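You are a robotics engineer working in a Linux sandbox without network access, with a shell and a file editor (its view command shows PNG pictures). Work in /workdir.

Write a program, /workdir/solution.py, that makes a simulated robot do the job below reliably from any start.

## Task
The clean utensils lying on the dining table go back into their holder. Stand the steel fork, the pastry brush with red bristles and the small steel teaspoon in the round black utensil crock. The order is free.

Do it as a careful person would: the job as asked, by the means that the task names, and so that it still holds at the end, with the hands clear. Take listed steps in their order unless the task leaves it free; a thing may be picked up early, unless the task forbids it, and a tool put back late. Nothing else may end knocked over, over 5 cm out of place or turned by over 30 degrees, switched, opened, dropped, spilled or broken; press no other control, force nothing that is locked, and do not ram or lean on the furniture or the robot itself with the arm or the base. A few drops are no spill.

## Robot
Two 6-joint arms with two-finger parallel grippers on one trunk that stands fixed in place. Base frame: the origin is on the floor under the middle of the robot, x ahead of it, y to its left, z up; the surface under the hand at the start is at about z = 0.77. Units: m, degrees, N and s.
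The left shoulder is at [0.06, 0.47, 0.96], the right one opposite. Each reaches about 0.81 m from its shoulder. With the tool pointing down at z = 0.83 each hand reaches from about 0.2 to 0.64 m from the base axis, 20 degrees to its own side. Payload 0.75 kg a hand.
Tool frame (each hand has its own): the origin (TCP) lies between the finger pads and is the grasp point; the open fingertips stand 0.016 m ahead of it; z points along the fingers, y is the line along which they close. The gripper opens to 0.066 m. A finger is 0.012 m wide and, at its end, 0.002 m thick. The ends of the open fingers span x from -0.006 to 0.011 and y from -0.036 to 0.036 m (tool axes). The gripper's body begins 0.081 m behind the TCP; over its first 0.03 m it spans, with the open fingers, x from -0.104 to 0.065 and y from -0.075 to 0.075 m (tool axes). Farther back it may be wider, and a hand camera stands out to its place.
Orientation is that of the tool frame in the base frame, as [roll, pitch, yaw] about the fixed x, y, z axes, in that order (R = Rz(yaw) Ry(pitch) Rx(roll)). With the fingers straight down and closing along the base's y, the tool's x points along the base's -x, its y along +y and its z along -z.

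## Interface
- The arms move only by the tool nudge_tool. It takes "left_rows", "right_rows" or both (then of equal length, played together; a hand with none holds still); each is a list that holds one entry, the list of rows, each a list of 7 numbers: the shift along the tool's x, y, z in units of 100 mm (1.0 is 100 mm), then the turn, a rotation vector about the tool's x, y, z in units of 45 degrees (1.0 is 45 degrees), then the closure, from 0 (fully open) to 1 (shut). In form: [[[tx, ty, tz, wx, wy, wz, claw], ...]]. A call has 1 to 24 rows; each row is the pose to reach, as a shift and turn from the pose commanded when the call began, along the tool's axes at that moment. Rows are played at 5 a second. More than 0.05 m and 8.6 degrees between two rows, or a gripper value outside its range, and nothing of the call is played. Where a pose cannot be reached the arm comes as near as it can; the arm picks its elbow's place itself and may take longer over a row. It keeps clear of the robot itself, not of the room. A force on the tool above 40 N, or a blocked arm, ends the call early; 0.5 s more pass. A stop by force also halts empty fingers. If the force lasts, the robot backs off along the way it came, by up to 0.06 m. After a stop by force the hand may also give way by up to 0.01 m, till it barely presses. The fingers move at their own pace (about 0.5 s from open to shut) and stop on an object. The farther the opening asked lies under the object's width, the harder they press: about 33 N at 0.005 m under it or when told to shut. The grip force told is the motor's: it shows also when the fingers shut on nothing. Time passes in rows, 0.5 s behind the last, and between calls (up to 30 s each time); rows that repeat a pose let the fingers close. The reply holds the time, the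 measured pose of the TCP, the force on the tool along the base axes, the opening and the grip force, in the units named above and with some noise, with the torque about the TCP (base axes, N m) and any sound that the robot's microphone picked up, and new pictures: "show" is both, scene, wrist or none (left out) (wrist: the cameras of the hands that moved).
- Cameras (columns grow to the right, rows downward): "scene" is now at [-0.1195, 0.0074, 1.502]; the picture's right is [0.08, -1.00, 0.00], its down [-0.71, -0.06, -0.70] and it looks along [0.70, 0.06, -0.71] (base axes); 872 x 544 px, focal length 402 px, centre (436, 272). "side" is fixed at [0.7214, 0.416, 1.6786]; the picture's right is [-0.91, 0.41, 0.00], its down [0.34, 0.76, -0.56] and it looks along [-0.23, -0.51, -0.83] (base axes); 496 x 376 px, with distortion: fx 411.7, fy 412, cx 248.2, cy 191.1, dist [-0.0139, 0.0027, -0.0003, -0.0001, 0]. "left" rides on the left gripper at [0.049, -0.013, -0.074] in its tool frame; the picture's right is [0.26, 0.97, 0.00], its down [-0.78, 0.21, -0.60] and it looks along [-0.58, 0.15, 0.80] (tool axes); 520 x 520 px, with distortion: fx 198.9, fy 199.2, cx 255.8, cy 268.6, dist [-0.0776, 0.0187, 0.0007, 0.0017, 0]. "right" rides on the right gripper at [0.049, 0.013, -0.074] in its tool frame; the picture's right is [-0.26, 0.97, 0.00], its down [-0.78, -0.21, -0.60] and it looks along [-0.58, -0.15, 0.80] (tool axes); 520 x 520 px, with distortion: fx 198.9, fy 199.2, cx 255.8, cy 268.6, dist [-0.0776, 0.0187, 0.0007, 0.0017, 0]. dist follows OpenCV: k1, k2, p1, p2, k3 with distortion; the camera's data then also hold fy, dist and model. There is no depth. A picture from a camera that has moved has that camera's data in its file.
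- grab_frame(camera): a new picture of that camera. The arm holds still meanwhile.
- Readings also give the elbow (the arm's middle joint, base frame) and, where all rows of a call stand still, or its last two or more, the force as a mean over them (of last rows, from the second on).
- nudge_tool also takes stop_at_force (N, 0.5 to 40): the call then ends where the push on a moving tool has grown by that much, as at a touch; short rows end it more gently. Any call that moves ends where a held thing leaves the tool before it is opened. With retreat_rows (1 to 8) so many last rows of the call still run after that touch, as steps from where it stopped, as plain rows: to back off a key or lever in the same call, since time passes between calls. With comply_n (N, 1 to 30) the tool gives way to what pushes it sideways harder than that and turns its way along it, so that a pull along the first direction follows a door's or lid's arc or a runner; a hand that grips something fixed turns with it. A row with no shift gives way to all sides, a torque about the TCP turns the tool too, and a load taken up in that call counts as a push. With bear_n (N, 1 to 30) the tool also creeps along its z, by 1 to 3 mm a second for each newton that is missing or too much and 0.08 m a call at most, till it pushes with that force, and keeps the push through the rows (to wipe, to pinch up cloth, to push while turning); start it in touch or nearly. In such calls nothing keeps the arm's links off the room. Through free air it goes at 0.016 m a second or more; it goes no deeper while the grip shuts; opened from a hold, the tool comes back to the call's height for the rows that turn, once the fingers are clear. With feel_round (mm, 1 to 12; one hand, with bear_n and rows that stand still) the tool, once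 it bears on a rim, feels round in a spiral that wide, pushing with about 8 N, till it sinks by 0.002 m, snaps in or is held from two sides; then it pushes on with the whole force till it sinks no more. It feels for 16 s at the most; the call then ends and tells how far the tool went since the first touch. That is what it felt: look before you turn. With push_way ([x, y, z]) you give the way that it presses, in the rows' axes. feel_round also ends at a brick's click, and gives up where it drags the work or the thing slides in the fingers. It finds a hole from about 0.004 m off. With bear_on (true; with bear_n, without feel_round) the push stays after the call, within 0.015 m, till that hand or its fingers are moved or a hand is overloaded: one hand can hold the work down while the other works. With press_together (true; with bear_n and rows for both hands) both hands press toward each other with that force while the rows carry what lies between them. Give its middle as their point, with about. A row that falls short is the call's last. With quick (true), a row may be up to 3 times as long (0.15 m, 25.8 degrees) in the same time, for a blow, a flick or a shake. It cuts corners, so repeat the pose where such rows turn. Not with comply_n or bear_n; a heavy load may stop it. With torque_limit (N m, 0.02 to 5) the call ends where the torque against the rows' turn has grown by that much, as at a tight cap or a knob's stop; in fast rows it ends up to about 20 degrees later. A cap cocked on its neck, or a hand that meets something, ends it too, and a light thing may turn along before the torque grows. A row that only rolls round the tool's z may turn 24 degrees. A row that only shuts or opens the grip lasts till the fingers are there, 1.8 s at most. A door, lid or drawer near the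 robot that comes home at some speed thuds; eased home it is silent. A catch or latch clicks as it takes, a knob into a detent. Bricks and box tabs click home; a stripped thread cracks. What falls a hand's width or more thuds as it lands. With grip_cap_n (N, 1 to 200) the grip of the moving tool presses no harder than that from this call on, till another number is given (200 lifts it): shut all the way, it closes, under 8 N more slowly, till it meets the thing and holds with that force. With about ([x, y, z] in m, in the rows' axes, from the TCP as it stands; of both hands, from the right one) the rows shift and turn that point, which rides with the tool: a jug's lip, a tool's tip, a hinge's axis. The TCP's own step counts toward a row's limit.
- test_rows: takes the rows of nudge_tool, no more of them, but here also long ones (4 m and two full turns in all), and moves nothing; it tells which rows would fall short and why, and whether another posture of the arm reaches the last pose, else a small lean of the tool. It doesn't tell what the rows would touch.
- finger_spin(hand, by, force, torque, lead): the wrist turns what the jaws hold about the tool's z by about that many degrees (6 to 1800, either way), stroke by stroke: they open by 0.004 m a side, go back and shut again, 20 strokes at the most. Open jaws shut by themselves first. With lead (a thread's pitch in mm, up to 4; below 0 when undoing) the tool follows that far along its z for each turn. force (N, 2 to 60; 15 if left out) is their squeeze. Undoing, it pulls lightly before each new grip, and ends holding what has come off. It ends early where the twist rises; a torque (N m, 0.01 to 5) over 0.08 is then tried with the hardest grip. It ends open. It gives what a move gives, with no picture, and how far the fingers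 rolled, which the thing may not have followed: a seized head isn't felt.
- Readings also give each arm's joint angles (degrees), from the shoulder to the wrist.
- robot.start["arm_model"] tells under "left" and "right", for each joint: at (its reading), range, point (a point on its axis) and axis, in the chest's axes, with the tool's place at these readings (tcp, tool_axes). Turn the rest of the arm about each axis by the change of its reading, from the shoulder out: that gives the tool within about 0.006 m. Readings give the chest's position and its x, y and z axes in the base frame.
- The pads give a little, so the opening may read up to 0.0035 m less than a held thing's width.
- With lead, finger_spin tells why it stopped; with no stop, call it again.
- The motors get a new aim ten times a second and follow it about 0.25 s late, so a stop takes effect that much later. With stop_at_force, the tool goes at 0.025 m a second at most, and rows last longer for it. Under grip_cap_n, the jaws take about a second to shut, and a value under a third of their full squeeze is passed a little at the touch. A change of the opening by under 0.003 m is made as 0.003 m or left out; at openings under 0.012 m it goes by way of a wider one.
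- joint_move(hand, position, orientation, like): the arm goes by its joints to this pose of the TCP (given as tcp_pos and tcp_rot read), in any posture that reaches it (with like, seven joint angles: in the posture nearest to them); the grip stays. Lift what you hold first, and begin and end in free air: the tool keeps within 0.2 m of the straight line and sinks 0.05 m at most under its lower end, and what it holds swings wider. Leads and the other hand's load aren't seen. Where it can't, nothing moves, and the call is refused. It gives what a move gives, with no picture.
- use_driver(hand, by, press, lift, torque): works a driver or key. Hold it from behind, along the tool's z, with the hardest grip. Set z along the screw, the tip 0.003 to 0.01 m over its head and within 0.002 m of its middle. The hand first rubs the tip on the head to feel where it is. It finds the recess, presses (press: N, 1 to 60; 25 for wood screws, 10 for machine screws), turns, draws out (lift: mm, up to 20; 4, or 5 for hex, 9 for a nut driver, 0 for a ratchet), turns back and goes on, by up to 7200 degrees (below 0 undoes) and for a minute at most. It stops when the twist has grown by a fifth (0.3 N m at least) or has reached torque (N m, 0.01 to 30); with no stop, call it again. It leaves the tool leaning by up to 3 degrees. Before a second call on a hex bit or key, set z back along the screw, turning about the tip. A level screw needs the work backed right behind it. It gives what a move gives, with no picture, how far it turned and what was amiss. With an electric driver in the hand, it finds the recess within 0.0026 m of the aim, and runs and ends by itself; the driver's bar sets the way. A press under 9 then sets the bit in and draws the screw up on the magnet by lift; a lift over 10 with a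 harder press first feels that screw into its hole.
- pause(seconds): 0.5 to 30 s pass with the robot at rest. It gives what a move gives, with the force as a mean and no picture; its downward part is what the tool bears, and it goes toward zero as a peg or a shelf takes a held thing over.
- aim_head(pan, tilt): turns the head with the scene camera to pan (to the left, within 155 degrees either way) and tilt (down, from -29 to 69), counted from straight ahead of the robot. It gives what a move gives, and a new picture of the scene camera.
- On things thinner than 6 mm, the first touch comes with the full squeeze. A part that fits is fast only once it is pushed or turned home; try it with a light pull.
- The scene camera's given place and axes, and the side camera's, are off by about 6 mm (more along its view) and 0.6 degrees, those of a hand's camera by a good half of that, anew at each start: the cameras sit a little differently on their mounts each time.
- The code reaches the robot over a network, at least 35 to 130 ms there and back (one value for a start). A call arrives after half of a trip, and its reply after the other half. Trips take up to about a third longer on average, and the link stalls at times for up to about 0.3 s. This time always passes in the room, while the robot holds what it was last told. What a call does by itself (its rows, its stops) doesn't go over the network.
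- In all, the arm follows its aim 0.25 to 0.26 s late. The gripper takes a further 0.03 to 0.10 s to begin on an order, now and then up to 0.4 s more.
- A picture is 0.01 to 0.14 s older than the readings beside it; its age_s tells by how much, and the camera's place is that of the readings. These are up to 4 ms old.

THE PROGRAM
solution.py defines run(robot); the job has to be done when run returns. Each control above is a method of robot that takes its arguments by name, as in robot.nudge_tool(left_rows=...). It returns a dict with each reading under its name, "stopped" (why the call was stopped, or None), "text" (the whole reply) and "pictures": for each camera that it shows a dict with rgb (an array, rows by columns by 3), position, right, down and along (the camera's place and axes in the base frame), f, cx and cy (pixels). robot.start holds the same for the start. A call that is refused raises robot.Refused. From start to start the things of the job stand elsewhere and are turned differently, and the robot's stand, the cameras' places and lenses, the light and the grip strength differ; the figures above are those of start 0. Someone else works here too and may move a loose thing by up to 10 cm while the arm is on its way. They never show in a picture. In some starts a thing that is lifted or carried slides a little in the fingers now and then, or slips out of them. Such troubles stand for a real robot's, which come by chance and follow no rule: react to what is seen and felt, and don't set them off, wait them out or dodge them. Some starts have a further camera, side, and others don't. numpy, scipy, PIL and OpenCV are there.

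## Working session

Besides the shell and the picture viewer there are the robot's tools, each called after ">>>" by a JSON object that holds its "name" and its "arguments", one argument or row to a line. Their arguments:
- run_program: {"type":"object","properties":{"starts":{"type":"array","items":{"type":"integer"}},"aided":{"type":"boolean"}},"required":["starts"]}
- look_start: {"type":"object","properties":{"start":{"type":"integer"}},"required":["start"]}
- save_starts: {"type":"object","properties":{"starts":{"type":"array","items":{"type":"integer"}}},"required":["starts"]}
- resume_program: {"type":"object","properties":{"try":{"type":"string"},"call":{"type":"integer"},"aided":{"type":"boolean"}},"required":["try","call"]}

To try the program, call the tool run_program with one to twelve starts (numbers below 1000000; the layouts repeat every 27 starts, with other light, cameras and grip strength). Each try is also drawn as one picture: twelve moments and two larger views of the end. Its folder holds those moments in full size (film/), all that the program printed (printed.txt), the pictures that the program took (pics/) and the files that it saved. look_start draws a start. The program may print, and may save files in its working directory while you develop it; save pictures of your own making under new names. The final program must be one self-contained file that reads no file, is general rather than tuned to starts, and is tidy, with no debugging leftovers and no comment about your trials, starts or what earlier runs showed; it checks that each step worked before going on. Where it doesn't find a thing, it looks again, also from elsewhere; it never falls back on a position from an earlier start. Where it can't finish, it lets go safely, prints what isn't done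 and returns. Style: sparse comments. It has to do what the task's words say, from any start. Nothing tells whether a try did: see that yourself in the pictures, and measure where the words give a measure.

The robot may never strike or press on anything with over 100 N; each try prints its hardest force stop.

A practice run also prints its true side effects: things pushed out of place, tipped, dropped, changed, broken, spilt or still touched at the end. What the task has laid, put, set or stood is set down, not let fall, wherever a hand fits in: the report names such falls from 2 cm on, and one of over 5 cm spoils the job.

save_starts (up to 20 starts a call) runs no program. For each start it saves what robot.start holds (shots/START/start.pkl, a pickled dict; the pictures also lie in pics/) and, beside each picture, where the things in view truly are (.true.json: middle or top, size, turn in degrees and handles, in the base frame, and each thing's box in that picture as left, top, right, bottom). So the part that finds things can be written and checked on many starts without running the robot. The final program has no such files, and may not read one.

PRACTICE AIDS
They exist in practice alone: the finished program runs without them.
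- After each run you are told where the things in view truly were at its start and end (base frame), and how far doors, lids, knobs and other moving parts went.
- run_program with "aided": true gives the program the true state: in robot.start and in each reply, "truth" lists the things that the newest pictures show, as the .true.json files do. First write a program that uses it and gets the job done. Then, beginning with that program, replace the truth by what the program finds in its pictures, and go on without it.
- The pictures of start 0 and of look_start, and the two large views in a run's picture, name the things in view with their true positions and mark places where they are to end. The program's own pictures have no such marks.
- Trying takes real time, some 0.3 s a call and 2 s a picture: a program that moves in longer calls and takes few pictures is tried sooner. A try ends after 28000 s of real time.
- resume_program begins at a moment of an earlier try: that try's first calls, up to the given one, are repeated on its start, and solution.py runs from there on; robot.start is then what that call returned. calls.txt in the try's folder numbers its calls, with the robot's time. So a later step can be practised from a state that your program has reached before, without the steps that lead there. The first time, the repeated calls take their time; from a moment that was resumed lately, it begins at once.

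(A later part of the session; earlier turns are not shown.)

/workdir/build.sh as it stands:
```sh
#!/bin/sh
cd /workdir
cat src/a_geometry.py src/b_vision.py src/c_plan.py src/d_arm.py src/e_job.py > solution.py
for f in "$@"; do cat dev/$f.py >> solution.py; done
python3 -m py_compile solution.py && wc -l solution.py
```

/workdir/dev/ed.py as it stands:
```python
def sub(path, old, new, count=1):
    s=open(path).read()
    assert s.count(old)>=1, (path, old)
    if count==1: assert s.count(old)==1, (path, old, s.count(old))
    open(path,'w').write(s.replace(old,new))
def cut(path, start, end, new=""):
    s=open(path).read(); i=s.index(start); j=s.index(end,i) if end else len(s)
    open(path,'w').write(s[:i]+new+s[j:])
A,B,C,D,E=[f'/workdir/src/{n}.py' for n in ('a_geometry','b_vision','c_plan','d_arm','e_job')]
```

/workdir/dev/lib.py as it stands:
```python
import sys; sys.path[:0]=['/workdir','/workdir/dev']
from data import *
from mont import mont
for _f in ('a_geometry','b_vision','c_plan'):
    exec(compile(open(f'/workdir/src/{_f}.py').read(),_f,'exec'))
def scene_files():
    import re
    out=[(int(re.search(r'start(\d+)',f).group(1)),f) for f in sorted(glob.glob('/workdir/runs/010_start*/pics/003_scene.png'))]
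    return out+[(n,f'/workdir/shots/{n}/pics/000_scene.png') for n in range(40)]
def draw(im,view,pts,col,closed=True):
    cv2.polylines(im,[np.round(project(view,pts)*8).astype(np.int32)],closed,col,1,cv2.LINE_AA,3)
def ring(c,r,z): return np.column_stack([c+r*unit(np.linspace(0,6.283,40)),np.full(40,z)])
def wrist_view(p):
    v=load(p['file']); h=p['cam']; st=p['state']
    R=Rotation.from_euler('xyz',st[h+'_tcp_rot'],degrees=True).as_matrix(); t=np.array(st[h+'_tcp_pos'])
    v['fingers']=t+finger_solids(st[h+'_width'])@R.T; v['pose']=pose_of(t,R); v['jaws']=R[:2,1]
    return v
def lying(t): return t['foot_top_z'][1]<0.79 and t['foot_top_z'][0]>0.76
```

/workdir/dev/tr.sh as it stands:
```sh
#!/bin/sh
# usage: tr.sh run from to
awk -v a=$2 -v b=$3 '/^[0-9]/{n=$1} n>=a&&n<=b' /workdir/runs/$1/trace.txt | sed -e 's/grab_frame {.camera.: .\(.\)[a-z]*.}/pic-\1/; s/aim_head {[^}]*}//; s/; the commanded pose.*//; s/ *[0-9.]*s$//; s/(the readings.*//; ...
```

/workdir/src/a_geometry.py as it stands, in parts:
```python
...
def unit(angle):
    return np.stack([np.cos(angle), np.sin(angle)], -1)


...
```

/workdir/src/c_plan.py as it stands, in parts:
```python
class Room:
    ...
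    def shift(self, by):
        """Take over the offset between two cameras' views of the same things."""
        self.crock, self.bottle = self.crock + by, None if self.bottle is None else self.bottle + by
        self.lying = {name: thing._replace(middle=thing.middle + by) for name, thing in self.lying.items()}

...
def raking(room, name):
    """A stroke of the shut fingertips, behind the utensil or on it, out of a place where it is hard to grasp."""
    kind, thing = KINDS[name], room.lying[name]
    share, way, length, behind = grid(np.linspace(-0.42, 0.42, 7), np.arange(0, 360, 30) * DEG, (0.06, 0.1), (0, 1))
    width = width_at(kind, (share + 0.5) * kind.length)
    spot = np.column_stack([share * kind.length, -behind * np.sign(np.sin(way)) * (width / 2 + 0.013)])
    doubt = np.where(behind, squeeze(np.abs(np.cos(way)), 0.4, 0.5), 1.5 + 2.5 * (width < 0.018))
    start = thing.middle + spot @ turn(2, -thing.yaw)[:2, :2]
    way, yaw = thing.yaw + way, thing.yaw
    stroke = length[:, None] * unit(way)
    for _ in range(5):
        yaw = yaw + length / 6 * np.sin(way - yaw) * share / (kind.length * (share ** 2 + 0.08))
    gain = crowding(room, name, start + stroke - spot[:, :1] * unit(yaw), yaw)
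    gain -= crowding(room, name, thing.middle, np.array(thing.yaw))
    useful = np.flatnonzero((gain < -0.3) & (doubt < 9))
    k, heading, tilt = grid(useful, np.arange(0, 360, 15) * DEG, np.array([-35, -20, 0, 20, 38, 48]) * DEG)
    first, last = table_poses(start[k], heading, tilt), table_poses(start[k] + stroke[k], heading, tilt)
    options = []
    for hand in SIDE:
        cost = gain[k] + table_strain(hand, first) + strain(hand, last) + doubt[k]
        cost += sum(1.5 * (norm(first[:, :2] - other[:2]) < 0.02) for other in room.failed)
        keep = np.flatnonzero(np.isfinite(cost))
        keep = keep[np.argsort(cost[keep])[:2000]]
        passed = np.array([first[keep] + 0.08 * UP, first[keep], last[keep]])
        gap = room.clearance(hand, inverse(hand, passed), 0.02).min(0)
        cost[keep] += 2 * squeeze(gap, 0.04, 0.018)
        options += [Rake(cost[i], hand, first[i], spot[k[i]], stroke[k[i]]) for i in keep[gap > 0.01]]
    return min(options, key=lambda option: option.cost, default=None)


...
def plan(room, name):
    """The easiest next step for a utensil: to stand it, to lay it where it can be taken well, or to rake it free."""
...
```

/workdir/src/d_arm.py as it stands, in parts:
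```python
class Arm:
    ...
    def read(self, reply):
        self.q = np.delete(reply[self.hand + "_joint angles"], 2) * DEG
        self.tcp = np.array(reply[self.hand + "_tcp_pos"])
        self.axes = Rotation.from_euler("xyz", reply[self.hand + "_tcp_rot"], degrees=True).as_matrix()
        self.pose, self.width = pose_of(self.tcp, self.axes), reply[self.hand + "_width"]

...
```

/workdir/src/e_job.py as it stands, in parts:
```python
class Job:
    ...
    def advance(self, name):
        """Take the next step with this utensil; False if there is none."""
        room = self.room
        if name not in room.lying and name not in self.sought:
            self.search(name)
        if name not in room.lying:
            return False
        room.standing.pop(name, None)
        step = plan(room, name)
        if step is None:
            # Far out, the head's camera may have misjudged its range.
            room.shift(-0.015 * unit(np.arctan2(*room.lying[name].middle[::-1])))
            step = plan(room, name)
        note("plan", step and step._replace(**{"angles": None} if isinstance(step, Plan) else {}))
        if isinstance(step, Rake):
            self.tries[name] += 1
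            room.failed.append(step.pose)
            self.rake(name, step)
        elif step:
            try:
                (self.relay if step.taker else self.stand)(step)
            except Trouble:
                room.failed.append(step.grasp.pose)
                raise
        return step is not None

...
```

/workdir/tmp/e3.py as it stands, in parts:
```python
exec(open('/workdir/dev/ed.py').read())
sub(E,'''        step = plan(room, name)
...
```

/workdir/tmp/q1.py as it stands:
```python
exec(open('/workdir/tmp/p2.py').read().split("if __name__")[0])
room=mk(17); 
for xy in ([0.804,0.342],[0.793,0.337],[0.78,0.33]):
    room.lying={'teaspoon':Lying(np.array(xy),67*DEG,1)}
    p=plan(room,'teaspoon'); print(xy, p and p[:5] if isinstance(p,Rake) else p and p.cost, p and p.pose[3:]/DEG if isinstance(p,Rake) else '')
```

```bash
cd /workdir; dev/tr.sh 037_start557 1 22; grep -n "plan\|survey" runs/037_start557/trace.txt | head -30
```

```text
1 survey te [0.793, 0.337, 0.772] y71 z[0.77, 0.775]; pa [0.619, -0.163, 0.876] y70 z[0.774, 0.978]; fo [0.674, -0.1, 0.86] y-139 z[0.774, 0.945]
# survey [ 0.6665 -0.133 ] {te(0.804 0.343 y67 s0.52) fo(0.403 0.314 y-125 s0.38)} 0.6121
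# plan 7.9466 left [0.7718 0.2866 0.7758 h0 t48] [-0.0546 0. ] [-0.0993 -0.0118]
2 advance>rake>sight>travel l t215 r13 [0.5348 0.3618 0.9853] h0 t30.1 l0.2 F16 w0.0659 g0
3 advance>rake>sight>travel l t218 r13 [0.7725 0.2887 0.8700] h0 t48.1 l0.1 F34 w0.0659 g0 miss [0.7 2.1 4.2] 
4 advance>rake>sight>look pic-l te [0.793, 0.337, 0.772] y71 z[0.77, 0.775]; pa [0.619, -0.163, 0.876] y70 z[0.774, 0.978]; fo [0.674, -0.1, 0.86] y-139 z[0.774, 0.945]
# sight (0.788 0.351 y73 s0.41)
5 advance>rake>close_in>move l t221 r8 [0.7756 0.2990 0.8078] h0 t48.1 l0.3 F6 w0.0659 g0 miss [0.2 0.2 2. ] 
6 advance>rake>close_in>look_closely>look pic-l te [0.793, 0.337, 0.772] y71 z[0.77, 0.775]; pa [0.619, -0.163, 0.876] y70 z[0.774, 0.978]; fo [0.674, -0.1, 0.86] y-139 z[0.774, 0.945]
# closely (0.782 0.343 y69 s0.40)
7 advance>rake>grip l t223 r3 [0.7755 0.2990 0.8056] h0 t48.1 l0.2 F9 w0.0000 g26
8 advance>rake>settle>move l t225 r6 [0.7658 0.2928 0.7912] h-0 t47.8 l0.2 F35 w0.0000 g26 miss [ 0.2 1.3 -2.6] 
9 advance>rake>touch_down>move l t227 r10 [0.7624 0.2928 0.7756] h-0 t47.4 l-0.0 F14 w0.0000 g26 miss [-3.2 1.3 -3.2] 
10 advance>rake>touch_down l t229 r3 [0.7626 0.2927 0.7722] h0 t47.4 l0.1 F15 w0.0000 g26
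11 advance>rake>touch_down l t230 r3 [0.7636 0.2924 0.7722] h-0 t47.7 l0.1 F28 w0.0000 g25
12 advance>rake>touch_down l t231 r2 [0.7638 0.2920 0.7723] h-0 t47.9 l0.2 F6 w0.0000 g26
13 advance>rake>move l t236 r22 [0.7196 0.2883 0.7757] h-0 t48.6 l-0.4 F23 w0.0000 g26
14 advance>rake>move l t241 r22 [0.6668 0.2818 0.7806] h-0 t48.5 l-0.7 F14 w0.0000 g26 miss [ 2.3 1.6 13.3] 
15 advance>rake>move l t243 r10 [0.6644 0.2798 0.8611] h-1 t48.2 l-0.9 F9 w0.0000 g26 miss [-2.4 -2. 0.4] 
16 clear_hands>travel l t248 r19 [0.2698 0.4491 1.1185] h0 t0.4 l0.1 F10 w0.0000 g26 miss [-0.2 -0.9 -1.5] 
17 clear_hands>rest_at>hop l t249 r0 [0.2693 0.4500 1.1184] h0 t-0.1 l0.1 F7 w0.0000 g26
18 survey te [0.793, 0.337, 0.772] y71 z[0.77, 0.775]; pa [0.619, -0.163, 0.876] y70 z[0.774, 0.978]; fo [0.674, -0.1, 0.86] y-139 z[0.774, 0.945]
# survey [ 0.6665 -0.133 ] {te(0.804 0.342 y67 s0.53) fo(0.401 0.311 y-124 s0.39)} 0.6167
# plan 9.4053 left [0.7785 0.3028 0.7758 h0 t48] [-0.0364 0. ] [-0.0993 -0.0118]
19 advance>rake>sight>travel l t256 r13 [0.5385 0.3689 0.9830] h0 t30.1 l-0.1 F12 w0.0659 g0
20 advance>rake>sight>travel l t259 r13 [0.7782 0.3039 0.8637] h0 t47.6 l-0.0 F34 w0.0659 g0 miss [-0.2 1.1 -2.1] 
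21 advance>rake>sight>look pic-l te [0.793, 0.337, 0.772] y71 z[0.77, 0.775]; pa [0.619, -0.163, 0.876] y70 z[0.774, 0.978]; fo [0.674, -0.1, 0.86] y-139 z[0.774, 0.945]
# sight (0.781 0.341 y73 s0.42)
22 advance>rake>close_in>move l t262 r10 [0.7714 0.3084 0.8043] h0 t47.9 l0.1 F5 w0.0659 g0 miss [-1.5 1.7 -1.5] 
1:1 survey aim_head {'pan': 0, 'tilt': 47} te [0.793, 0.337, 0.772] y71 z[0.77, 0.775]; pa [0.619, -0.163, 0.876] y70 z[0.774, 0.978]; fo [0.674, -0.1, 0.86] y-139 z[0.774, 0.945] 4.0s
2:# survey [ 0.6665 -0.133 ] {te(0.804 0.343 y67 s0.52) fo(0.403 0.314 y-125 s0.38)} 0.6121
3:# plan 7.9466 left [0.7718 0.2866 0.7758 h0 t48] [-0.0546  0.    ] [-0.0993 -0.0118]
29:18 survey aim_head {'pan': 0, 'tilt': 47} te [0.793, 0.337, 0.772] y71 z[0.77, 0.775]; pa [0.619, -0.163, 0.876] y70 z[0.774, 0.978]; fo [0.674, -0.1, 0.86] y-139 z[0.774, 0.945] 4.7s
30:# survey [ 0.6665 -0.133 ] {te(0.804 0.342 y67 s0.53) fo(0.401 0.311 y-124 s0.39)} 0.6167
31:# plan 9.4053 left [0.7785 0.3028 0.7758 h0 t48] [-0.0364  0.    ] [-0.0993 -0.0118]
58:36 survey aim_head {'pan': 0, 'tilt': 47} te [0.793, 0.337, 0.772] y71 z[0.77, 0.775]; pa [0.619, -0.163, 0.876] y70 z[0.774, 0.978]; fo [0.674, -0.1, 0.86] y-139 z[0.774, 0.945] 3.6s
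59:# survey [ 0.6665 -0.133 ] {te(0.804 0.342 y67 s0.53) fo(0.403 0.314 y-124 s0.39)} 0.6147
60:# plan 10.8949 left [0.7784 0.3028 0.7758 h0 t48] [-0.0364  0.    ] [-0.0993 -0.0118]
85:52 survey aim_head {'pan': 0, 'tilt': 47} te [0.793, 0.337, 0.772] y71 z[0.77, 0.775]; pa [0.619, -0.163, 0.876] y70 z[0.774, 0.978]; fo [0.674, -0.1, 0.86] y-139 z[0.774, 0.945] 4.0s
86:# survey [ 0.6665 -0.133 ] {te(0.804 0.342 y67 s0.53)} 0.6147
87:# plan 12.3950 left [0.7784 0.3028 0.7758 h0 t48] [-0.0364  0.    ] [-0.0993 -0.0118]
113:69 survey aim_head {'pan': 0, 'tilt': 47} te [0.793, 0.337, 0.772] y71 z[0.77, 0.775]; pa [0.619, -0.163, 0.876] y70 z[0.774, 0.978]; fo [0.674, -0.1, 0.86] y-139 z[0.774, 0.945] 4.1s
114:# survey [ 0.6665 -0.133 ] {te(0.804 0.342 y67 s0.52)} 0.6134
171:# plan 13.9023 left [0.7785 0.3030 0.7758 h0 t48] [-0.0364  0.    ] [-0.0993 -0.0118]
199:120 survey aim_head {'pan': 0, 'tilt': 47} te [0.793, 0.337, 0.772] y71 z[0.77, 0.775]; pa [0.619, -0.163, 0.876] y70 z[0.774, 0.978]; fo [0.674, -0.1, 0.86] y-139 z[0.774, 0.945] 4.1s
200:# survey [ 0.6665 -0.133 ] {te(0.804 0.342 y67 s0.53)} 0.6160
201:# plan 15.3950 left [0.7784 0.3028 0.7758 h0 t48] [-0.0364  0.    ] [-0.0993 -0.0118]
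229:139 survey aim_head {'pan': 0, 'tilt': 47} te [0.793, 0.337, 0.772] y71 z[0.77, 0.775]; pa [0.619, -0.163, 0.876] y70 z[0.774, 0.978]; fo [0.674, -0.1, 0.86] y-139 z[0.774, 0.945] 4.3s
230:# survey [ 0.6665 -0.133 ] {te(0.804 0.342 y67 s0.53) fo(0.402 0.313 y-124 s0.39)} 0.6119
231:# plan 4.5272 l c1.0 [0.4113 0.3265 0.7739 h56 t-20] fo in70.0 b-70 op33 sl12 right None
239:144 survey aim_head {'pan': 0, 'tilt': 47} te [0.793, 0.337, 0.772] y71 z[0.77, 0.775]; pa [0.619, -0.163, 0.876] y70 z[0.774, 0.978]; fo [0.674, -0.1, 0.86] y-139 z[0.774, 0.945] 4.0s
240:# survey [ 0.666 -0.133] {te(0.804 0.343 y67 s0.53) fo(0.406 0.320 y-126 s0.38)} 0.6150
241:# plan 4.6287 l c1.1 [0.4172 0.3353 0.7725 h54 t-5] fo in70.0 b-85 op33 sl12 right None
249:149 survey aim_head {'pan': 0, 'tilt': 47} te [0.793, 0.337, 0.772] y71 z[0.77, 0.775]; pa [0.619, -0.163, 0.876] y70 z[0.774, 0.978]; fo [0.674, -0.1, 0.86] y-139 z[0.774, 0.945] 3.8s
250:# survey [ 0.6665 -0.133 ] {te(0.804 0.342 y67 s0.52)} 0.6142
251:# plan 16.9024 left [0.7785 0.3030 0.7758 h0 t48] [-0.0364  0.    ] [-0.0993 -0.0118]
278:167 survey aim_head {'pan': 0, 'tilt': 47} te [0.793, 0.337, 0.772] y71 z[0.77, 0.775]; pa [0.619, -0.163, 0.876] y70 z[0.774, 0.978]; fo [0.674, -0.1, 0.86] y-139 z[0.774, 0.945] 3.9s
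279:# survey [ 0.6665 -0.133 ] {te(0.804 0.342 y67 s0.53)} 0.6169
280:# plan 18.4729 left [0.7718 0.2862 0.7758 h0 t48] [-0.0546  0.    ] [-0.0993 -0.0122]
```

```bash
cd /workdir; cat tmp/w.py; ls runs/037_start557/pics | head -20; ls runs/037_start557/film; cat runs/037_start557/calls.txt | head -5
```

```text
exec(open('/workdir/dev/lib.py').read())
P=run_pictures('runs/'+sys.argv[1]); a,b=map(int,sys.argv[2:4])
ims=[cv2.imread(p['file']) if p['cam']!='scene' else cv2.resize(cv2.imread(p['file'])[20:280,380:640],(520,520)) for p in P if a<=p['n']<=b]
print([(p['n'],p['cam']) for p in P if a<=p['n']<=b])
cv2.imwrite('tmp/m.png',cv2.resize(np.hstack(ims),None,fx=0.8,fy=0.8,interpolation=cv2.INTER_AREA))
120_scene.json
120_scene.png
123_left.json
123_left.png
126_left.json
126_left.png
140_scene.json
140_scene.png
143_left.json
143_left.png
145_left.json
145_left.png
160_scene.json
160_scene.png
163_left.json
163_left.png
165_left.json
165_left.png
178_scene.json
178_scene.png
00_0s.png
01_42s.png
02_86s.png
03_131s.png
04_196s.png
05_250s.png
06_370s.png
07_490s.png
08_592s.png
09_644s.png
10_721s.png
11_795s.png
1 2.2 s joint_move
2 4.1 s joint_move
3 5.2 s aim_head
4 13.6 s nudge_tool
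5 13.6 s grab_frame
```

View /workdir/runs/037_start557/film.png

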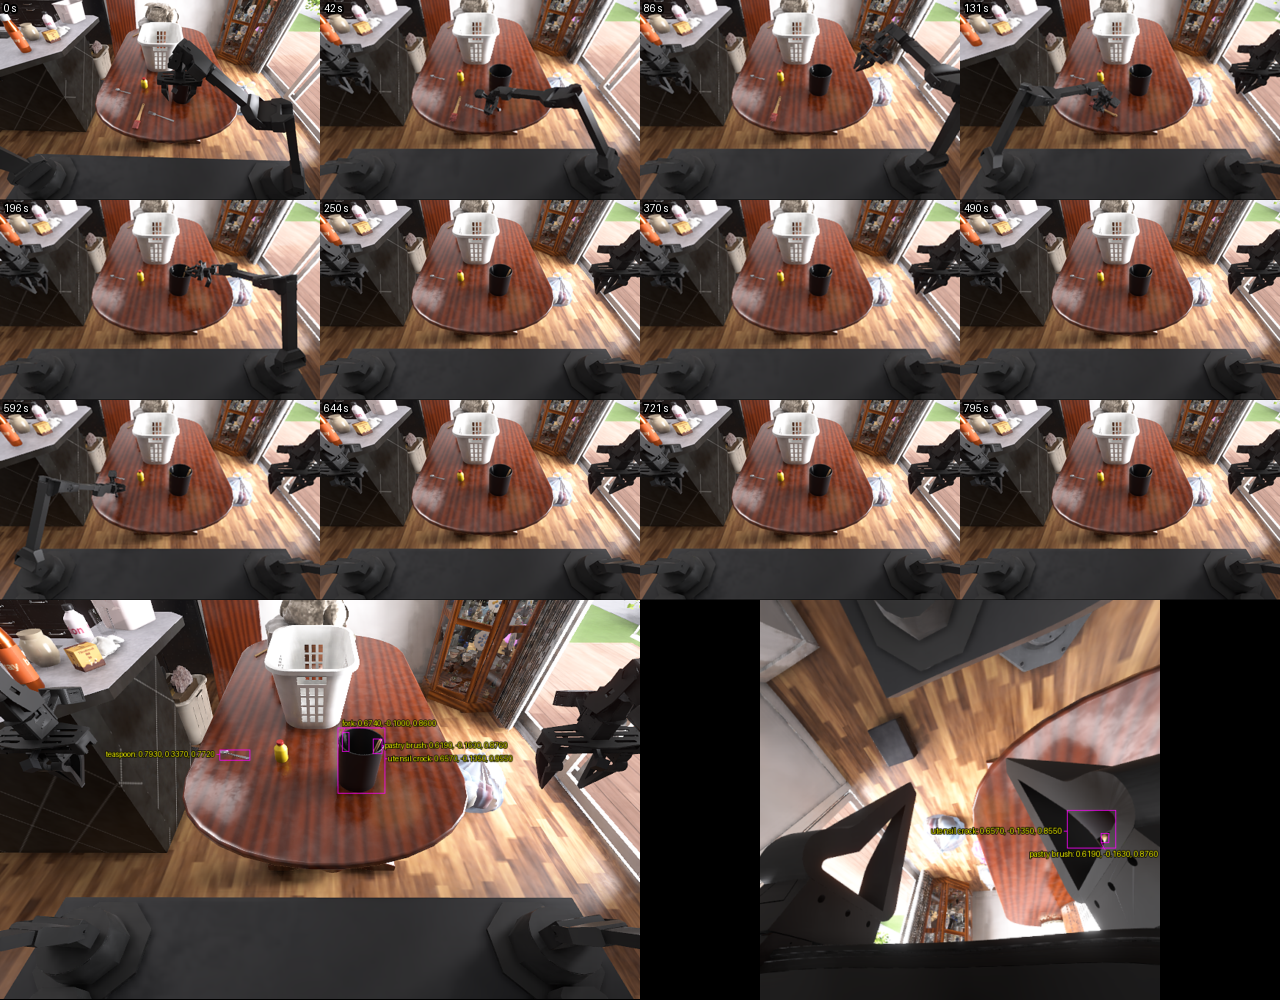

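```bash
cd /workdir; for r in $(grep -l "rake>" runs/0*/trace.txt); do echo $r; grep -n "^# plan -\?[0-9.]* \(left\|right\) \[" $r | while IFS=: read n rest; do echo "  $rest"; awk -v n=$n 'NR<n && /survey aim_head/{l=$0} NR>n && /survey aim_head/{print "     " substr(l,40,60); print "     " substr($0,40,60); exit}' $r/ 2>/dev/null || awk -v n=$n 'NR<n && /survey aim_head/{l=$0} NR>n && /survey aim_head/{print "     " substr(l,40,60); print "     " substr($0,40,60); exit}' $r; done; done 2>/dev/null | grep -v 037_ | head -90
```

```text
runs/016_start206/trace.txt
  # plan -1.1269 left [0.7528 0.3408 0.7753 h-30 t38] [-0.0182 -0.0049] [-0.0833  0.0341]
     7} te [0.767, 0.374, 0.772] y71 z[0.77, 0.775] 2.9s
     7} te [0.767, 0.374, 0.772] y71 z[0.77, 0.775] 3.3s
  # plan -0.9334 left [0.7591 0.3600 0.7753 h15 t38] [-0.     -0.0042] [-0.0878 -0.0199]
     7} te [0.767, 0.374, 0.772] y71 z[0.77, 0.775] 3.3s
     7} te [0.761, 0.373, 0.772] y71 z[0.77, 0.775] 3.0s
  # plan -0.5219 left [0.7421 0.3232 0.7753 h-45 t38] [-0.0364 -0.0056] [-0.0837  0.033 ]
     7} te [0.761, 0.373, 0.772] y71 z[0.77, 0.775] 3.0s
     7} te [0.761, 0.373, 0.772] y71 z[0.77, 0.775] 3.4s
  # plan 0.5770 left [0.7545 0.3611 0.7753 h15 t38] [-0.     -0.0042] [-0.0874 -0.0214]
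     47} te [0.761, 0.373, 0.772] y71 z[0.77, 0.775]; pa [0.629, 
     47} te [0.763, 0.373, 0.772] y72 z[0.77, 0.775]; pa [0.629, 
  # plan 1.2980 left [0.7770 0.3913 0.7753 h-15 t38] [ 0.0364 -0.0114] [-0.0837  0.033 ]
     47} te [0.763, 0.373, 0.772] y72 z[0.77, 0.775]; pa [0.629, 
     47} te [0.76, 0.376, 0.772] y70 z[0.77, 0.775]; pa [0.629, -
  # plan 0.9128 left [0.7391 0.3241 0.7753 h-45 t38] [-0.0364 -0.0056] [-0.0833  0.0341]
     47} te [0.76, 0.376, 0.772] y70 z[0.77, 0.775]; pa [0.629, -
     47} te [0.76, 0.376, 0.772] y70 z[0.77, 0.775]; pa [0.629, -
  # plan 1.9693 left [0.7461 0.3442 0.7753 h15 t38] [-0.0182 -0.0049] [-0.0833  0.0341]
     47} te [0.76, 0.376, 0.772] y70 z[0.77, 0.775]; pa [0.629, -
     47} te [0.761, 0.375, 0.772] y71 z[0.77, 0.775]; pa [0.629, 
  # plan 2.0554 left [0.7553 0.3624 0.7753 h15 t38] [-0.     -0.0042] [-0.0879 -0.0195]
     47} te [0.761, 0.375, 0.772] y71 z[0.77, 0.775]; pa [0.629, 
     47} te [0.766, 0.375, 0.772] y72 z[0.77, 0.775]; pa [0.629, 
  # plan 2.7251 left [0.7778 0.3920 0.7753 h-15 t38] [ 0.0364 -0.0114] [-0.0844  0.0312]
     47} te [0.766, 0.375, 0.772] y72 z[0.77, 0.775]; pa [0.629, 
     47} te [0.763, 0.364, 0.772] y72 z[0.77, 0.775]; pa [0.629, 
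  # plan -0.0368 left [0.7395 0.2995 0.7753 h15 t38] [-0.0546 -0.0063] [-0.0844  0.0312]
     47} te [0.763, 0.364, 0.772] y72 z[0.77, 0.775]; pa [0.629, 
     47} te [0.764, 0.363, 0.772] y74 z[0.77, 0.775]; pa [0.629, 
runs/016_start213/trace.txt
  # plan -0.3345 left [0.6629 0.1217 0.7753 h-60 t38] [ 0.0504 -0.011 ] [-0.0563  0.0702]
     7} te [0.698, -0.203, 0.833] y53 z[0.774, 0.893]; fo [0.649,
     7} te [0.698, -0.203, 0.833] y53 z[0.774, 0.893]; fo [0.649,
  # plan -0.1725 left [0.6489 0.0995 0.7753 h-60 t38] [ 0.0252 -0.0038] [-0.0563  0.0702]
     7} te [0.698, -0.203, 0.833] y53 z[0.774, 0.893]; fo [0.649,
     47} te [0.698, -0.203, 0.833] y53 z[0.774, 0.893]; fo [0.649
  # plan -1.7123 left [0.6439 0.0770 0.7753 h-15 t38] [-0.     -0.0044] [-0.0864  0.0252]
     47} te [0.698, -0.203, 0.833] y53 z[0.774, 0.893]; pa [0.681
     47} te [0.698, -0.203, 0.833] y53 z[0.774, 0.893]; pa [0.681
  # plan -0.9501 left [0.6375 0.0522 0.7753 h-15 t38] [-0.0252 -0.005 ] [-0.0865  0.0248]
     47} te [0.698, -0.203, 0.833] y53 z[0.774, 0.893]; pa [0.681
     47} te [0.698, -0.203, 0.833] y53 z[0.774, 0.893]; pa [0.681
  # plan -0.2358 left [0.6716 0.1485 0.7753 h0 t38] [ 0.0756 -0.011 ] [-0.0864  0.0252]
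     47} te [0.698, -0.203, 0.833] y53 z[0.774, 0.893]; pa [0.681
     47} te [0.698, -0.203, 0.833] y53 z[0.774, 0.893]; pa [0.681
  # plan -0.2183 left [0.6439 0.0765 0.7753 h-15 t38] [-0.     -0.0044] [-0.0864  0.0252]
     47} te [0.698, -0.203, 0.833] y53 z[0.774, 0.893]; pa [0.681
     47} te [0.698, -0.203, 0.833] y53 z[0.774, 0.893]; pa [0.681
  # plan 0.0562 left [0.6503 0.1018 0.7753 h0 t38] [ 0.0252 -0.0038] [-0.0864  0.0252]
     47} te [0.698, -0.203, 0.833] y53 z[0.774, 0.893]; pa [0.681
     47} te [0.698, -0.203, 0.833] y53 z[0.774, 0.893]; pa [0.681
runs/024_start233/trace.txt
  # plan -0.1397 left [0.7339 0.2990 0.7753 h-30 t38] [-0.     -0.0172] [-0.0926  0.0379]
     } te [0.708, 0.308, 0.772] y71 z[0.77, 0.775] 3.1s
     7} te [0.623, 0.35, 0.772] y83 z[0.77, 0.775] 3.8s
runs/024_start240/trace.txt
  # plan 0.2785 left [0.6724 0.1600 0.7753 h-45 t38] [0.0756 0.    ] [-0.0679  0.0734]
     7} te [0.673, -0.186, 0.835] y51 z[0.774, 0.896]; fo [0.649,
     7} te [0.673, -0.186, 0.835] y51 z[0.774, 0.896]; fo [0.624,
runs/031_start314/trace.txt
  # plan -0.1810 left [0.7340 0.3043 0.7753 h-30 t38] [-0.     -0.0172] [-0.0926  0.0379]
     } te [0.708, 0.308, 0.772] y71 z[0.77, 0.775] 3.9s
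     7} te [0.624, 0.348, 0.772] y91 z[0.77, 0.775] 4.7s
runs/032_start348/trace.txt
  # plan 0.9193 left [0.6825 0.1497 0.7753 h-45 t38] [0.0756 0.    ] [-0.0229  0.0973]
     47} te [0.754, -0.17, 0.837] y-178 z[0.774, 0.9]; fo [0.649,
     47} te [0.754, -0.17, 0.837] y-178 z[0.774, 0.9]; fo [0.635,
runs/036_start557/trace.txt
  # plan -0.1469 left [0.7355 0.3018 0.7753 h-30 t38] [-0.     -0.0172] [-0.0921  0.0391]
     } te [0.708, 0.308, 0.772] y71 z[0.77, 0.775] 4.1s
     7} te [0.793, 0.337, 0.772] y71 z[0.77, 0.775] 4.1s
runs/036_start564/trace.txt
  # plan 0.4115 left [0.6611 0.1635 0.7753 h-60 t38] [0.0756 0.    ] [-0.0698  0.0716]
     7} te [0.741, -0.145, 0.836] y-143 z[0.774, 0.898]; fo [0.64
     7} te [0.741, -0.145, 0.836] y-143 z[0.774, 0.898]; fo [0.64
  # plan 0.5511 left [0.6537 0.1402 0.7753 h-45 t38] [0.0504 0.    ] [-0.0259  0.0966]
     7} te [0.741, -0.145, 0.836] y-143 z[0.774, 0.898]; fo [0.64
     7} te [0.741, -0.145, 0.836] y-143 z[0.774, 0.898]; fo [0.62
  # plan 7.9466 left [0.7718 0.2866 0.7758 h0 t48] [-0.0546  0.    ] [-0.0993 -0.0118]
     } te [0.793, 0.337, 0.772] y71 z[0.77, 0.775]; pa [0.619, -0
     7} te [0.793, 0.337, 0.772] y71 z[0.77, 0.775]; pa [0.619, -
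  # plan 9.4053 left [0.7785 0.3028 0.7758 h0 t48] [-0.0364  0.    ] [-0.0993 -0.0118]
     7} te [0.793, 0.337, 0.772] y71 z[0.77, 0.775]; pa [0.619, -
     7} te [0.793, 0.337, 0.772] y71 z[0.77, 0.775]; pa [0.619, -
  # plan 10.8949 left [0.7784 0.3028 0.7758 h0 t48] [-0.0364  0.    ] [-0.0993 -0.0118]
     7} te [0.793, 0.337, 0.772] y71 z[0.77, 0.775]; pa [0.619, -
     7} te [0.793, 0.337, 0.772] y71 z[0.77, 0.775]; pa [0.619, -
  # plan 12.3950 left [0.7784 0.3028 0.7758 h0 t48] [-0.0364  0.    ] [-0.0993 -0.0118]
```

```bash
cd /workdir; cat > tmp/e4.py <<'EOF'
exec(open('/workdir/dev/ed.py').read())
sub(E,'''        if step is None:
            # Far out, the head's camera may have misjudged its range.
            room.shift(-0.015 * unit(np.arctan2(*room.lying[name].middle[::-1])))
            step = plan(room, name)
''','')
sub(C,"1.5 + 2.5 * (width < 0.018))","np.where(width > 0.018, 1.5, np.inf))")
EOF
python3 tmp/e4.py; ./build.sh harness; python3 tmp/p2.py 17 24 | cut -c1-250; sed -i 's/for xy in (.*):/for xy in ([0.78,0.33],[0.77,0.325],[0.76,0.32],[0.75,0.32],[0.74,0.315]):/' tmp/q1.py; python3 tmp/q1.py
```

```text
1365 solution.py
== 17 r 0.685
  te [rake] [0.5s l c6.5/0.2 t-15 b-75 sk0 in45 r0.566 ->(0.42 0.06 45)] [0.1s r c2.4/2.4 t20 b70 sk0 in14 r0.517] rel c2.3 wall-23 th-57 lam13 off9 fall34 reach0.561 q[ -50   32 -118] 0.2s
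  fo [0.7s r c1.3/1.3 t15 b75 sk0 in20 r0.520] rel c1.3 wall40 th-62 lam13 off11 fall19 reach0.560 q[ 61  38 105] 0.3s
  pa [1.3s l c3.7/0.0 t-5 b-85 sk0 in90 r0.553 ->(0.47 0.11 60)] [0.8s r c1.5/1.5 t25 b65 sk0 in35 r0.555] rel c1.2 wall-143 th-74 lam-9 off17 fall8 reach0.510 q[91 51 68] 0.3s
== 24 r 0.718
  te [0.6s l c5.9/0.0 t-10 b-80 sk0 in45 r0.557 ->(0.44 0.05 15)] [0.1s r c3.1/3.1 t20 b70 sk0 in14 r0.552] rel c2.9 wall-13 th-57 lam13 off9 fall34 reach0.584 q[ -28   29 -146] 0.2s
  fo [rake] [1.8s l c5.8/1.2 t-30 b120 sk10 in95 r0.570 ->(0.42 -0.03 75)] [0.6s r c1.6/1.6 t15 b75 sk0 in20 r0.460] rel c1.5 wall137 th-84 lam-9 off17 fall25 reach0.559 q[-95  61 -70] 0.2s
  pa [1.3s l c3.5/0.0 t-5 b95 sk0 in90 r0.556 ->(0.47 0.11 45)] [0.7s r c1.4/1.4 t25 b65 sk0 in35 r0.556] rel c1.1 wall-139 th-74 lam-9 off17 fall8 reach0.558 q[82 56 79] 0.3s
[0.78, 0.33] None 
[0.77, 0.325] (np.float64(7.7951804234787), 'left', array([0.78722261, 0.35850638, 0.77579713, 0.        , 0.83775804,
       0.        ]), array([0.0364, 0.    ]), array([-0.07986355, -0.0601815 ])) [ 0. 48.  0.]
[0.76, 0.32] (np.float64(4.356499926267869), 'left', array([0.7719454 , 0.29476054, 0.77579713, 5.75958653, 0.83775804,
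       0.        ]), array([-0.0182 , -0.01788]), array([-0.09205049,  0.03907311])) [330.  48.   0.]
[0.75, 0.32] (np.float64(3.294724287150623), 'left', array([0.76722261, 0.35350638, 0.77526999, 0.        , 0.66322512,
       0.        ]), array([0.0364, 0.    ]), array([-0.09925462, -0.01218693])) [ 0. 38.  0.]
[0.74, 0.315] (np.float64(1.724313111441285), 'left', array([0.7519454 , 0.28976054, 0.77526999, 5.75958653, 0.66322512,
       0.        ]), array([-0.0182 , -0.01788]), array([-0.09205049,  0.03907311])) [330.  38.   0.]
```

>>> {"name": "run_program", "arguments": {
  "starts": [554,558,564,348,338,565,566,567,568,569,570,571],
  "aided": true
}}

```text
start 554: the program ran to its end; ended at 309 s after 148 calls; force stops 0; side effects: none; picture: runs/038_start554/film.png
truly, at the start (base frame, m): teaspoon middle [0.528, 0.146, 0.772], turned -173.0 degrees; utensil crock middle [0.587, -0.323, 0.855], turned 159.0 degrees; pastry brush middle [0.433, -0.031, 0.776], turned -32.0 degrees; fork middle [0.594, -0.153, 0.772], turned 16.0 degrees
truly, at the end (base frame, m): teaspoon middle [0.593, -0.361, 0.836], turned 101.0 degrees; utensil crock middle [0.587, -0.323, 0.855], turned 159.0 degrees; pastry brush middle [0.573, -0.291, 0.872], turned -90.0 degrees; fork middle [0.599, -0.272, 0.863], turned -122.0 degrees
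pastry brush: it catches on the crock
The teaspoon, the fork and the pastry brush are in the crock.

start 558: the program ran to its end; ended at 378 s after 183 calls; force stops 0; side effects: none; picture: runs/038_start558/film.png
truly, at the start (base frame, m): teaspoon middle [0.637, 0.18, 0.772], turned -58.0 degrees; utensil crock middle [0.572, -0.061, 0.855], turned -23.0 degrees; pastry brush middle [0.46, 0.149, 0.776], turned 16.0 degrees; fork middle [0.53, 0.076, 0.772], turned 180.0 degrees
truly, at the end (base frame, m): teaspoon middle [0.618, -0.061, 0.838], turned 180.0 degrees; utensil crock middle [0.572, -0.061, 0.855], turned -23.0 degrees; pastry brush middle [0.527, -0.067, 0.875], turned -17.0 degrees; fork middle [0.552, -0.021, 0.861], turned -86.0 degrees
pastry brush: stopped in row 7 (left hand): the held thing left the tool
The teaspoon, the fork and the pastry brush are in the crock.

start 564: the program ran to its end; ended at 412 s after 199 calls; force stops 1, the hardest at 40 N; side effects: none; picture: runs/038_start564/film.png
truly, at the start (base frame, m): teaspoon middle [0.533, 0.252, 0.772], turned -152.0 degrees; utensil crock middle [0.712, -0.169, 0.855], turned -20.0 degrees; pastry brush middle [0.488, 0.123, 0.776], turned -4.0 degrees; fork middle [0.649, 0.084, 0.772], turned 73.0 degrees
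truly, at the end (base frame, m): teaspoon middle [0.752, -0.158, 0.837], turned -165.0 degrees; utensil crock middle [0.712, -0.169, 0.855], turned -20.0 degrees; pastry brush middle [0.692, -0.21, 0.875], turned 46.0 degrees; fork middle [0.67, -0.168, 0.861], turned -14.0 degrees
The teaspoon, the fork and the pastry brush are in the crock.

start 348: the program ran to its end; ended at 443 s after 224 calls; force stops 0; side effects: none; picture: runs/038_start348/film.png
truly, at the start (base frame, m): teaspoon middle [0.533, 0.252, 0.772], turned -152.0 degrees; utensil crock middle [0.712, -0.169, 0.855], turned -20.0 degrees; pastry brush middle [0.488, 0.123, 0.776], turned -4.0 degrees; fork middle [0.649, 0.084, 0.772], turned 74.0 degrees
truly, at the end (base frame, m): teaspoon middle [0.749, -0.155, 0.835], turned -153.0 degrees; utensil crock middle [0.712, -0.169, 0.855], turned -20.0 degrees; pastry brush middle [0.669, -0.167, 0.875], turned -10.0 degrees; fork middle [0.75, -0.182, 0.861], turned -180.0 degrees
teaspoon: stopped in row 7 (left hand): the held thing left the tool
fork: the fingers missed it
fork: stopped in row 12 (left hand): the held thing left the tool
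The teaspoon, the fork and the pastry brush are in the crock.

start 338: the program ran to its end; ended at 264 s after 139 calls; force stops 0; side effects: none; picture: runs/038_start338/film.png
truly, at the start (base frame, m): teaspoon middle [0.528, 0.146, 0.772], turned -173.0 degrees; utensil crock middle [0.587, -0.323, 0.855], turned 159.0 degrees; pastry brush middle [0.433, -0.031, 0.776], turned -32.0 degrees; fork middle [0.594, -0.153, 0.772], turned 16.0 degrees
truly, at the end (base frame, m): teaspoon middle [0.576, -0.278, 0.837], turned -89.0 degrees; utensil crock middle [0.587, -0.323, 0.855], turned 159.0 degrees; pastry brush middle [0.568, -0.362, 0.873], turned 115.0 degrees; fork middle [0.618, -0.349, 0.861], turned 161.0 degrees
teaspoon: stopped in row 7 (right hand): the held thing left the tool
The teaspoon, the fork and the pastry brush are in the crock.

start 565: the program ran to its end; ended at 292 s after 145 calls; force stops 0; side effects: none; picture: runs/038_start565/film.png
truly, at the start (base frame, m): teaspoon middle [0.563, 0.171, 0.772], turned 76.0 degrees; utensil crock middle [0.557, -0.378, 0.855], turned -56.0 degrees; pastry brush middle [0.544, -0.068, 0.776], turned -27.0 degrees; fork middle [0.484, -0.177, 0.772], turned 10.0 degrees
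truly, at the end (base frame, m): teaspoon middle [0.527, -0.331, 0.839], turned -68.0 degrees; utensil crock middle [0.557, -0.378, 0.855], turned -56.0 degrees; pastry brush middle [0.591, -0.389, 0.872], turned 133.0 degrees; fork middle [0.563, -0.422, 0.862], turned 108.0 degrees
teaspoon: stopped in row 8 (left hand): the held thing left the tool
fork: stopped in row 7 (right hand): the held thing left the tool
The teaspoon, the fork and the pastry brush are in the crock.

start 566: the program ran to its end; ended at 314 s after 159 calls; force stops 0; side effects: none; picture: runs/038_start566/film.png
truly, at the start (base frame, m): teaspoon middle [0.444, 0.283, 0.772], turned -12.0 degrees; utensil crock middle [0.549, -0.212, 0.855], turned 123.0 degrees; pastry brush middle [0.444, 0.126, 0.776], turned -179.0 degrees; fork middle [0.367, -0.051, 0.772], turned 71.0 degrees
truly, at the end (base frame, m): teaspoon middle [0.549, -0.171, 0.834], turned -131.0 degrees; utensil crock middle [0.549, -0.212, 0.855], turned 123.0 degrees; pastry brush middle [0.538, -0.253, 0.873], turned 123.0 degrees; fork middle [0.589, -0.214, 0.861], turned -158.0 degrees
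teaspoon: it is no longer there
The teaspoon, the fork and the pastry brush are in the crock.

start 567: the program ran to its end; ended at 385 s after 200 calls; force stops 0; side effects: none; picture: runs/038_start567/film.png
truly, at the start (base frame, m): teaspoon middle [0.548, 0.199, 0.772], turned 177.0 degrees; utensil crock middle [0.749, -0.179, 0.855], turned 138.0 degrees; pastry brush middle [0.493, 0.031, 0.776], turned 8.0 degrees; fork middle [0.585, -0.17, 0.772], turned -93.0 degrees
truly, at the end (base frame, m): teaspoon middle [0.722, -0.208, 0.838], turned 47.0 degrees; utensil crock middle [0.749, -0.179, 0.855], turned 138.0 degrees; pastry brush middle [0.742, -0.227, 0.876], turned 49.0 degrees; fork middle [0.7, -0.154, 0.864], turned 7.0 degrees
teaspoon: the fingers missed it
teaspoon: the fingers missed it
fork: stopped in row 8 (right hand): the held thing left the tool
The teaspoon, the fork and the pastry brush are in the crock.

start 568: the program ran to its end; ended at 425 s after 212 calls; force stops 2, the hardest at 40 N; side effects: none; picture: runs/038_start568/film.png
truly, at the start (base frame, m): teaspoon middle [0.563, 0.194, 0.772], turned 0.0 degrees; utensil crock middle [0.695, -0.258, 0.855], turned 123.0 degrees; pastry brush middle [0.618, 0.058, 0.776], turned -180.0 degrees; fork middle [0.458, -0.103, 0.772], turned 177.0 degrees
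truly, at the end (base frame, m): teaspoon middle [0.74, -0.253, 0.838], turned 177.0 degrees; utensil crock middle [0.695, -0.258, 0.855], turned 123.0 degrees; pastry brush middle [0.724, -0.275, 0.872], turned 169.0 degrees; fork middle [0.684, -0.218, 0.862], turned -91.0 degrees
fork: stopped in row 8 (right hand): the held thing left the tool
fork: stopped in row 9 (right hand): the held thing left the tool
The teaspoon, the fork and the pastry brush are in the crock.

start 569: the program ran to its end; ended at 421 s after 200 calls; force stops 0; side effects: none; picture: runs/038_start569/film.png
truly, at the start (base frame, m): teaspoon middle [0.43, 0.147, 0.772], turned 123.0 degrees; utensil crock middle [0.772, -0.229, 0.855], turned 94.0 degrees; pastry brush middle [0.622, 0.093, 0.776], turned 38.0 degrees; fork middle [0.503, -0.083, 0.772], turned 159.0 degrees
truly, at the end (base frame, m): teaspoon middle [0.737, -0.243, 0.835], turned 21.0 degrees; utensil crock middle [0.772, -0.229, 0.855], turned 94.0 degrees; pastry brush middle [0.738, -0.197, 0.874], turned -9.0 degrees; fork middle [0.74, -0.237, 0.858], turned -6.0 degrees
pastry brush: it cannot be taken as planned
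pastry brush: it cannot be taken as planned
pastry brush: it cannot be taken as planned
pastry brush: stopped in row 8 (right hand): the held thing left the tool
The teaspoon, the fork and the pastry brush are in the crock.

start 570: the program ran to its end; ended at 340 s after 174 calls; force stops 0; side effects: none; picture: runs/038_start570/film.png
truly, at the start (base frame, m): teaspoon middle [0.576, 0.291, 0.772], turned -2.0 degrees; utensil crock middle [0.647, -0.264, 0.855], turned 171.0 degrees; pastry brush middle [0.488, 0.145, 0.776], turned -37.0 degrees; fork middle [0.617, -0.044, 0.772], turned -154.0 degrees
truly, at the end (base frame, m): teaspoon middle [0.679, -0.227, 0.838], turned -121.0 degrees; utensil crock middle [0.647, -0.264, 0.855], turned 171.0 degrees; pastry brush middle [0.602, -0.25, 0.875], turned -7.0 degrees; fork middle [0.672, -0.294, 0.86], turned 141.0 degrees
fork: stopped in row 7 (right hand): the held thing left the tool
The teaspoon, the fork and the pastry brush are in the crock.

start 571: the program ran to its end; ended at 266 s after 136 calls; force stops 0; side effects: none; picture: runs/038_start571/film.png
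truly, at the start (base frame, m): teaspoon middle [0.434, 0.233, 0.772], turned 73.0 degrees; utensil crock middle [0.609, -0.21, 0.855], turned -169.0 degrees; pastry brush middle [0.406, 0.087, 0.776], turned 167.0 degrees; fork middle [0.379, -0.147, 0.772], turned -148.0 degrees
truly, at the end (base frame, m): teaspoon middle [0.637, -0.178, 0.837], turned -126.0 degrees; utensil crock middle [0.609, -0.21, 0.855], turned -169.0 degrees; pastry brush middle [0.566, -0.187, 0.876], turned -36.0 degrees; fork middle [0.6, -0.253, 0.862], turned 81.0 degrees
The teaspoon, the fork and the pastry brush are in the crock.
```

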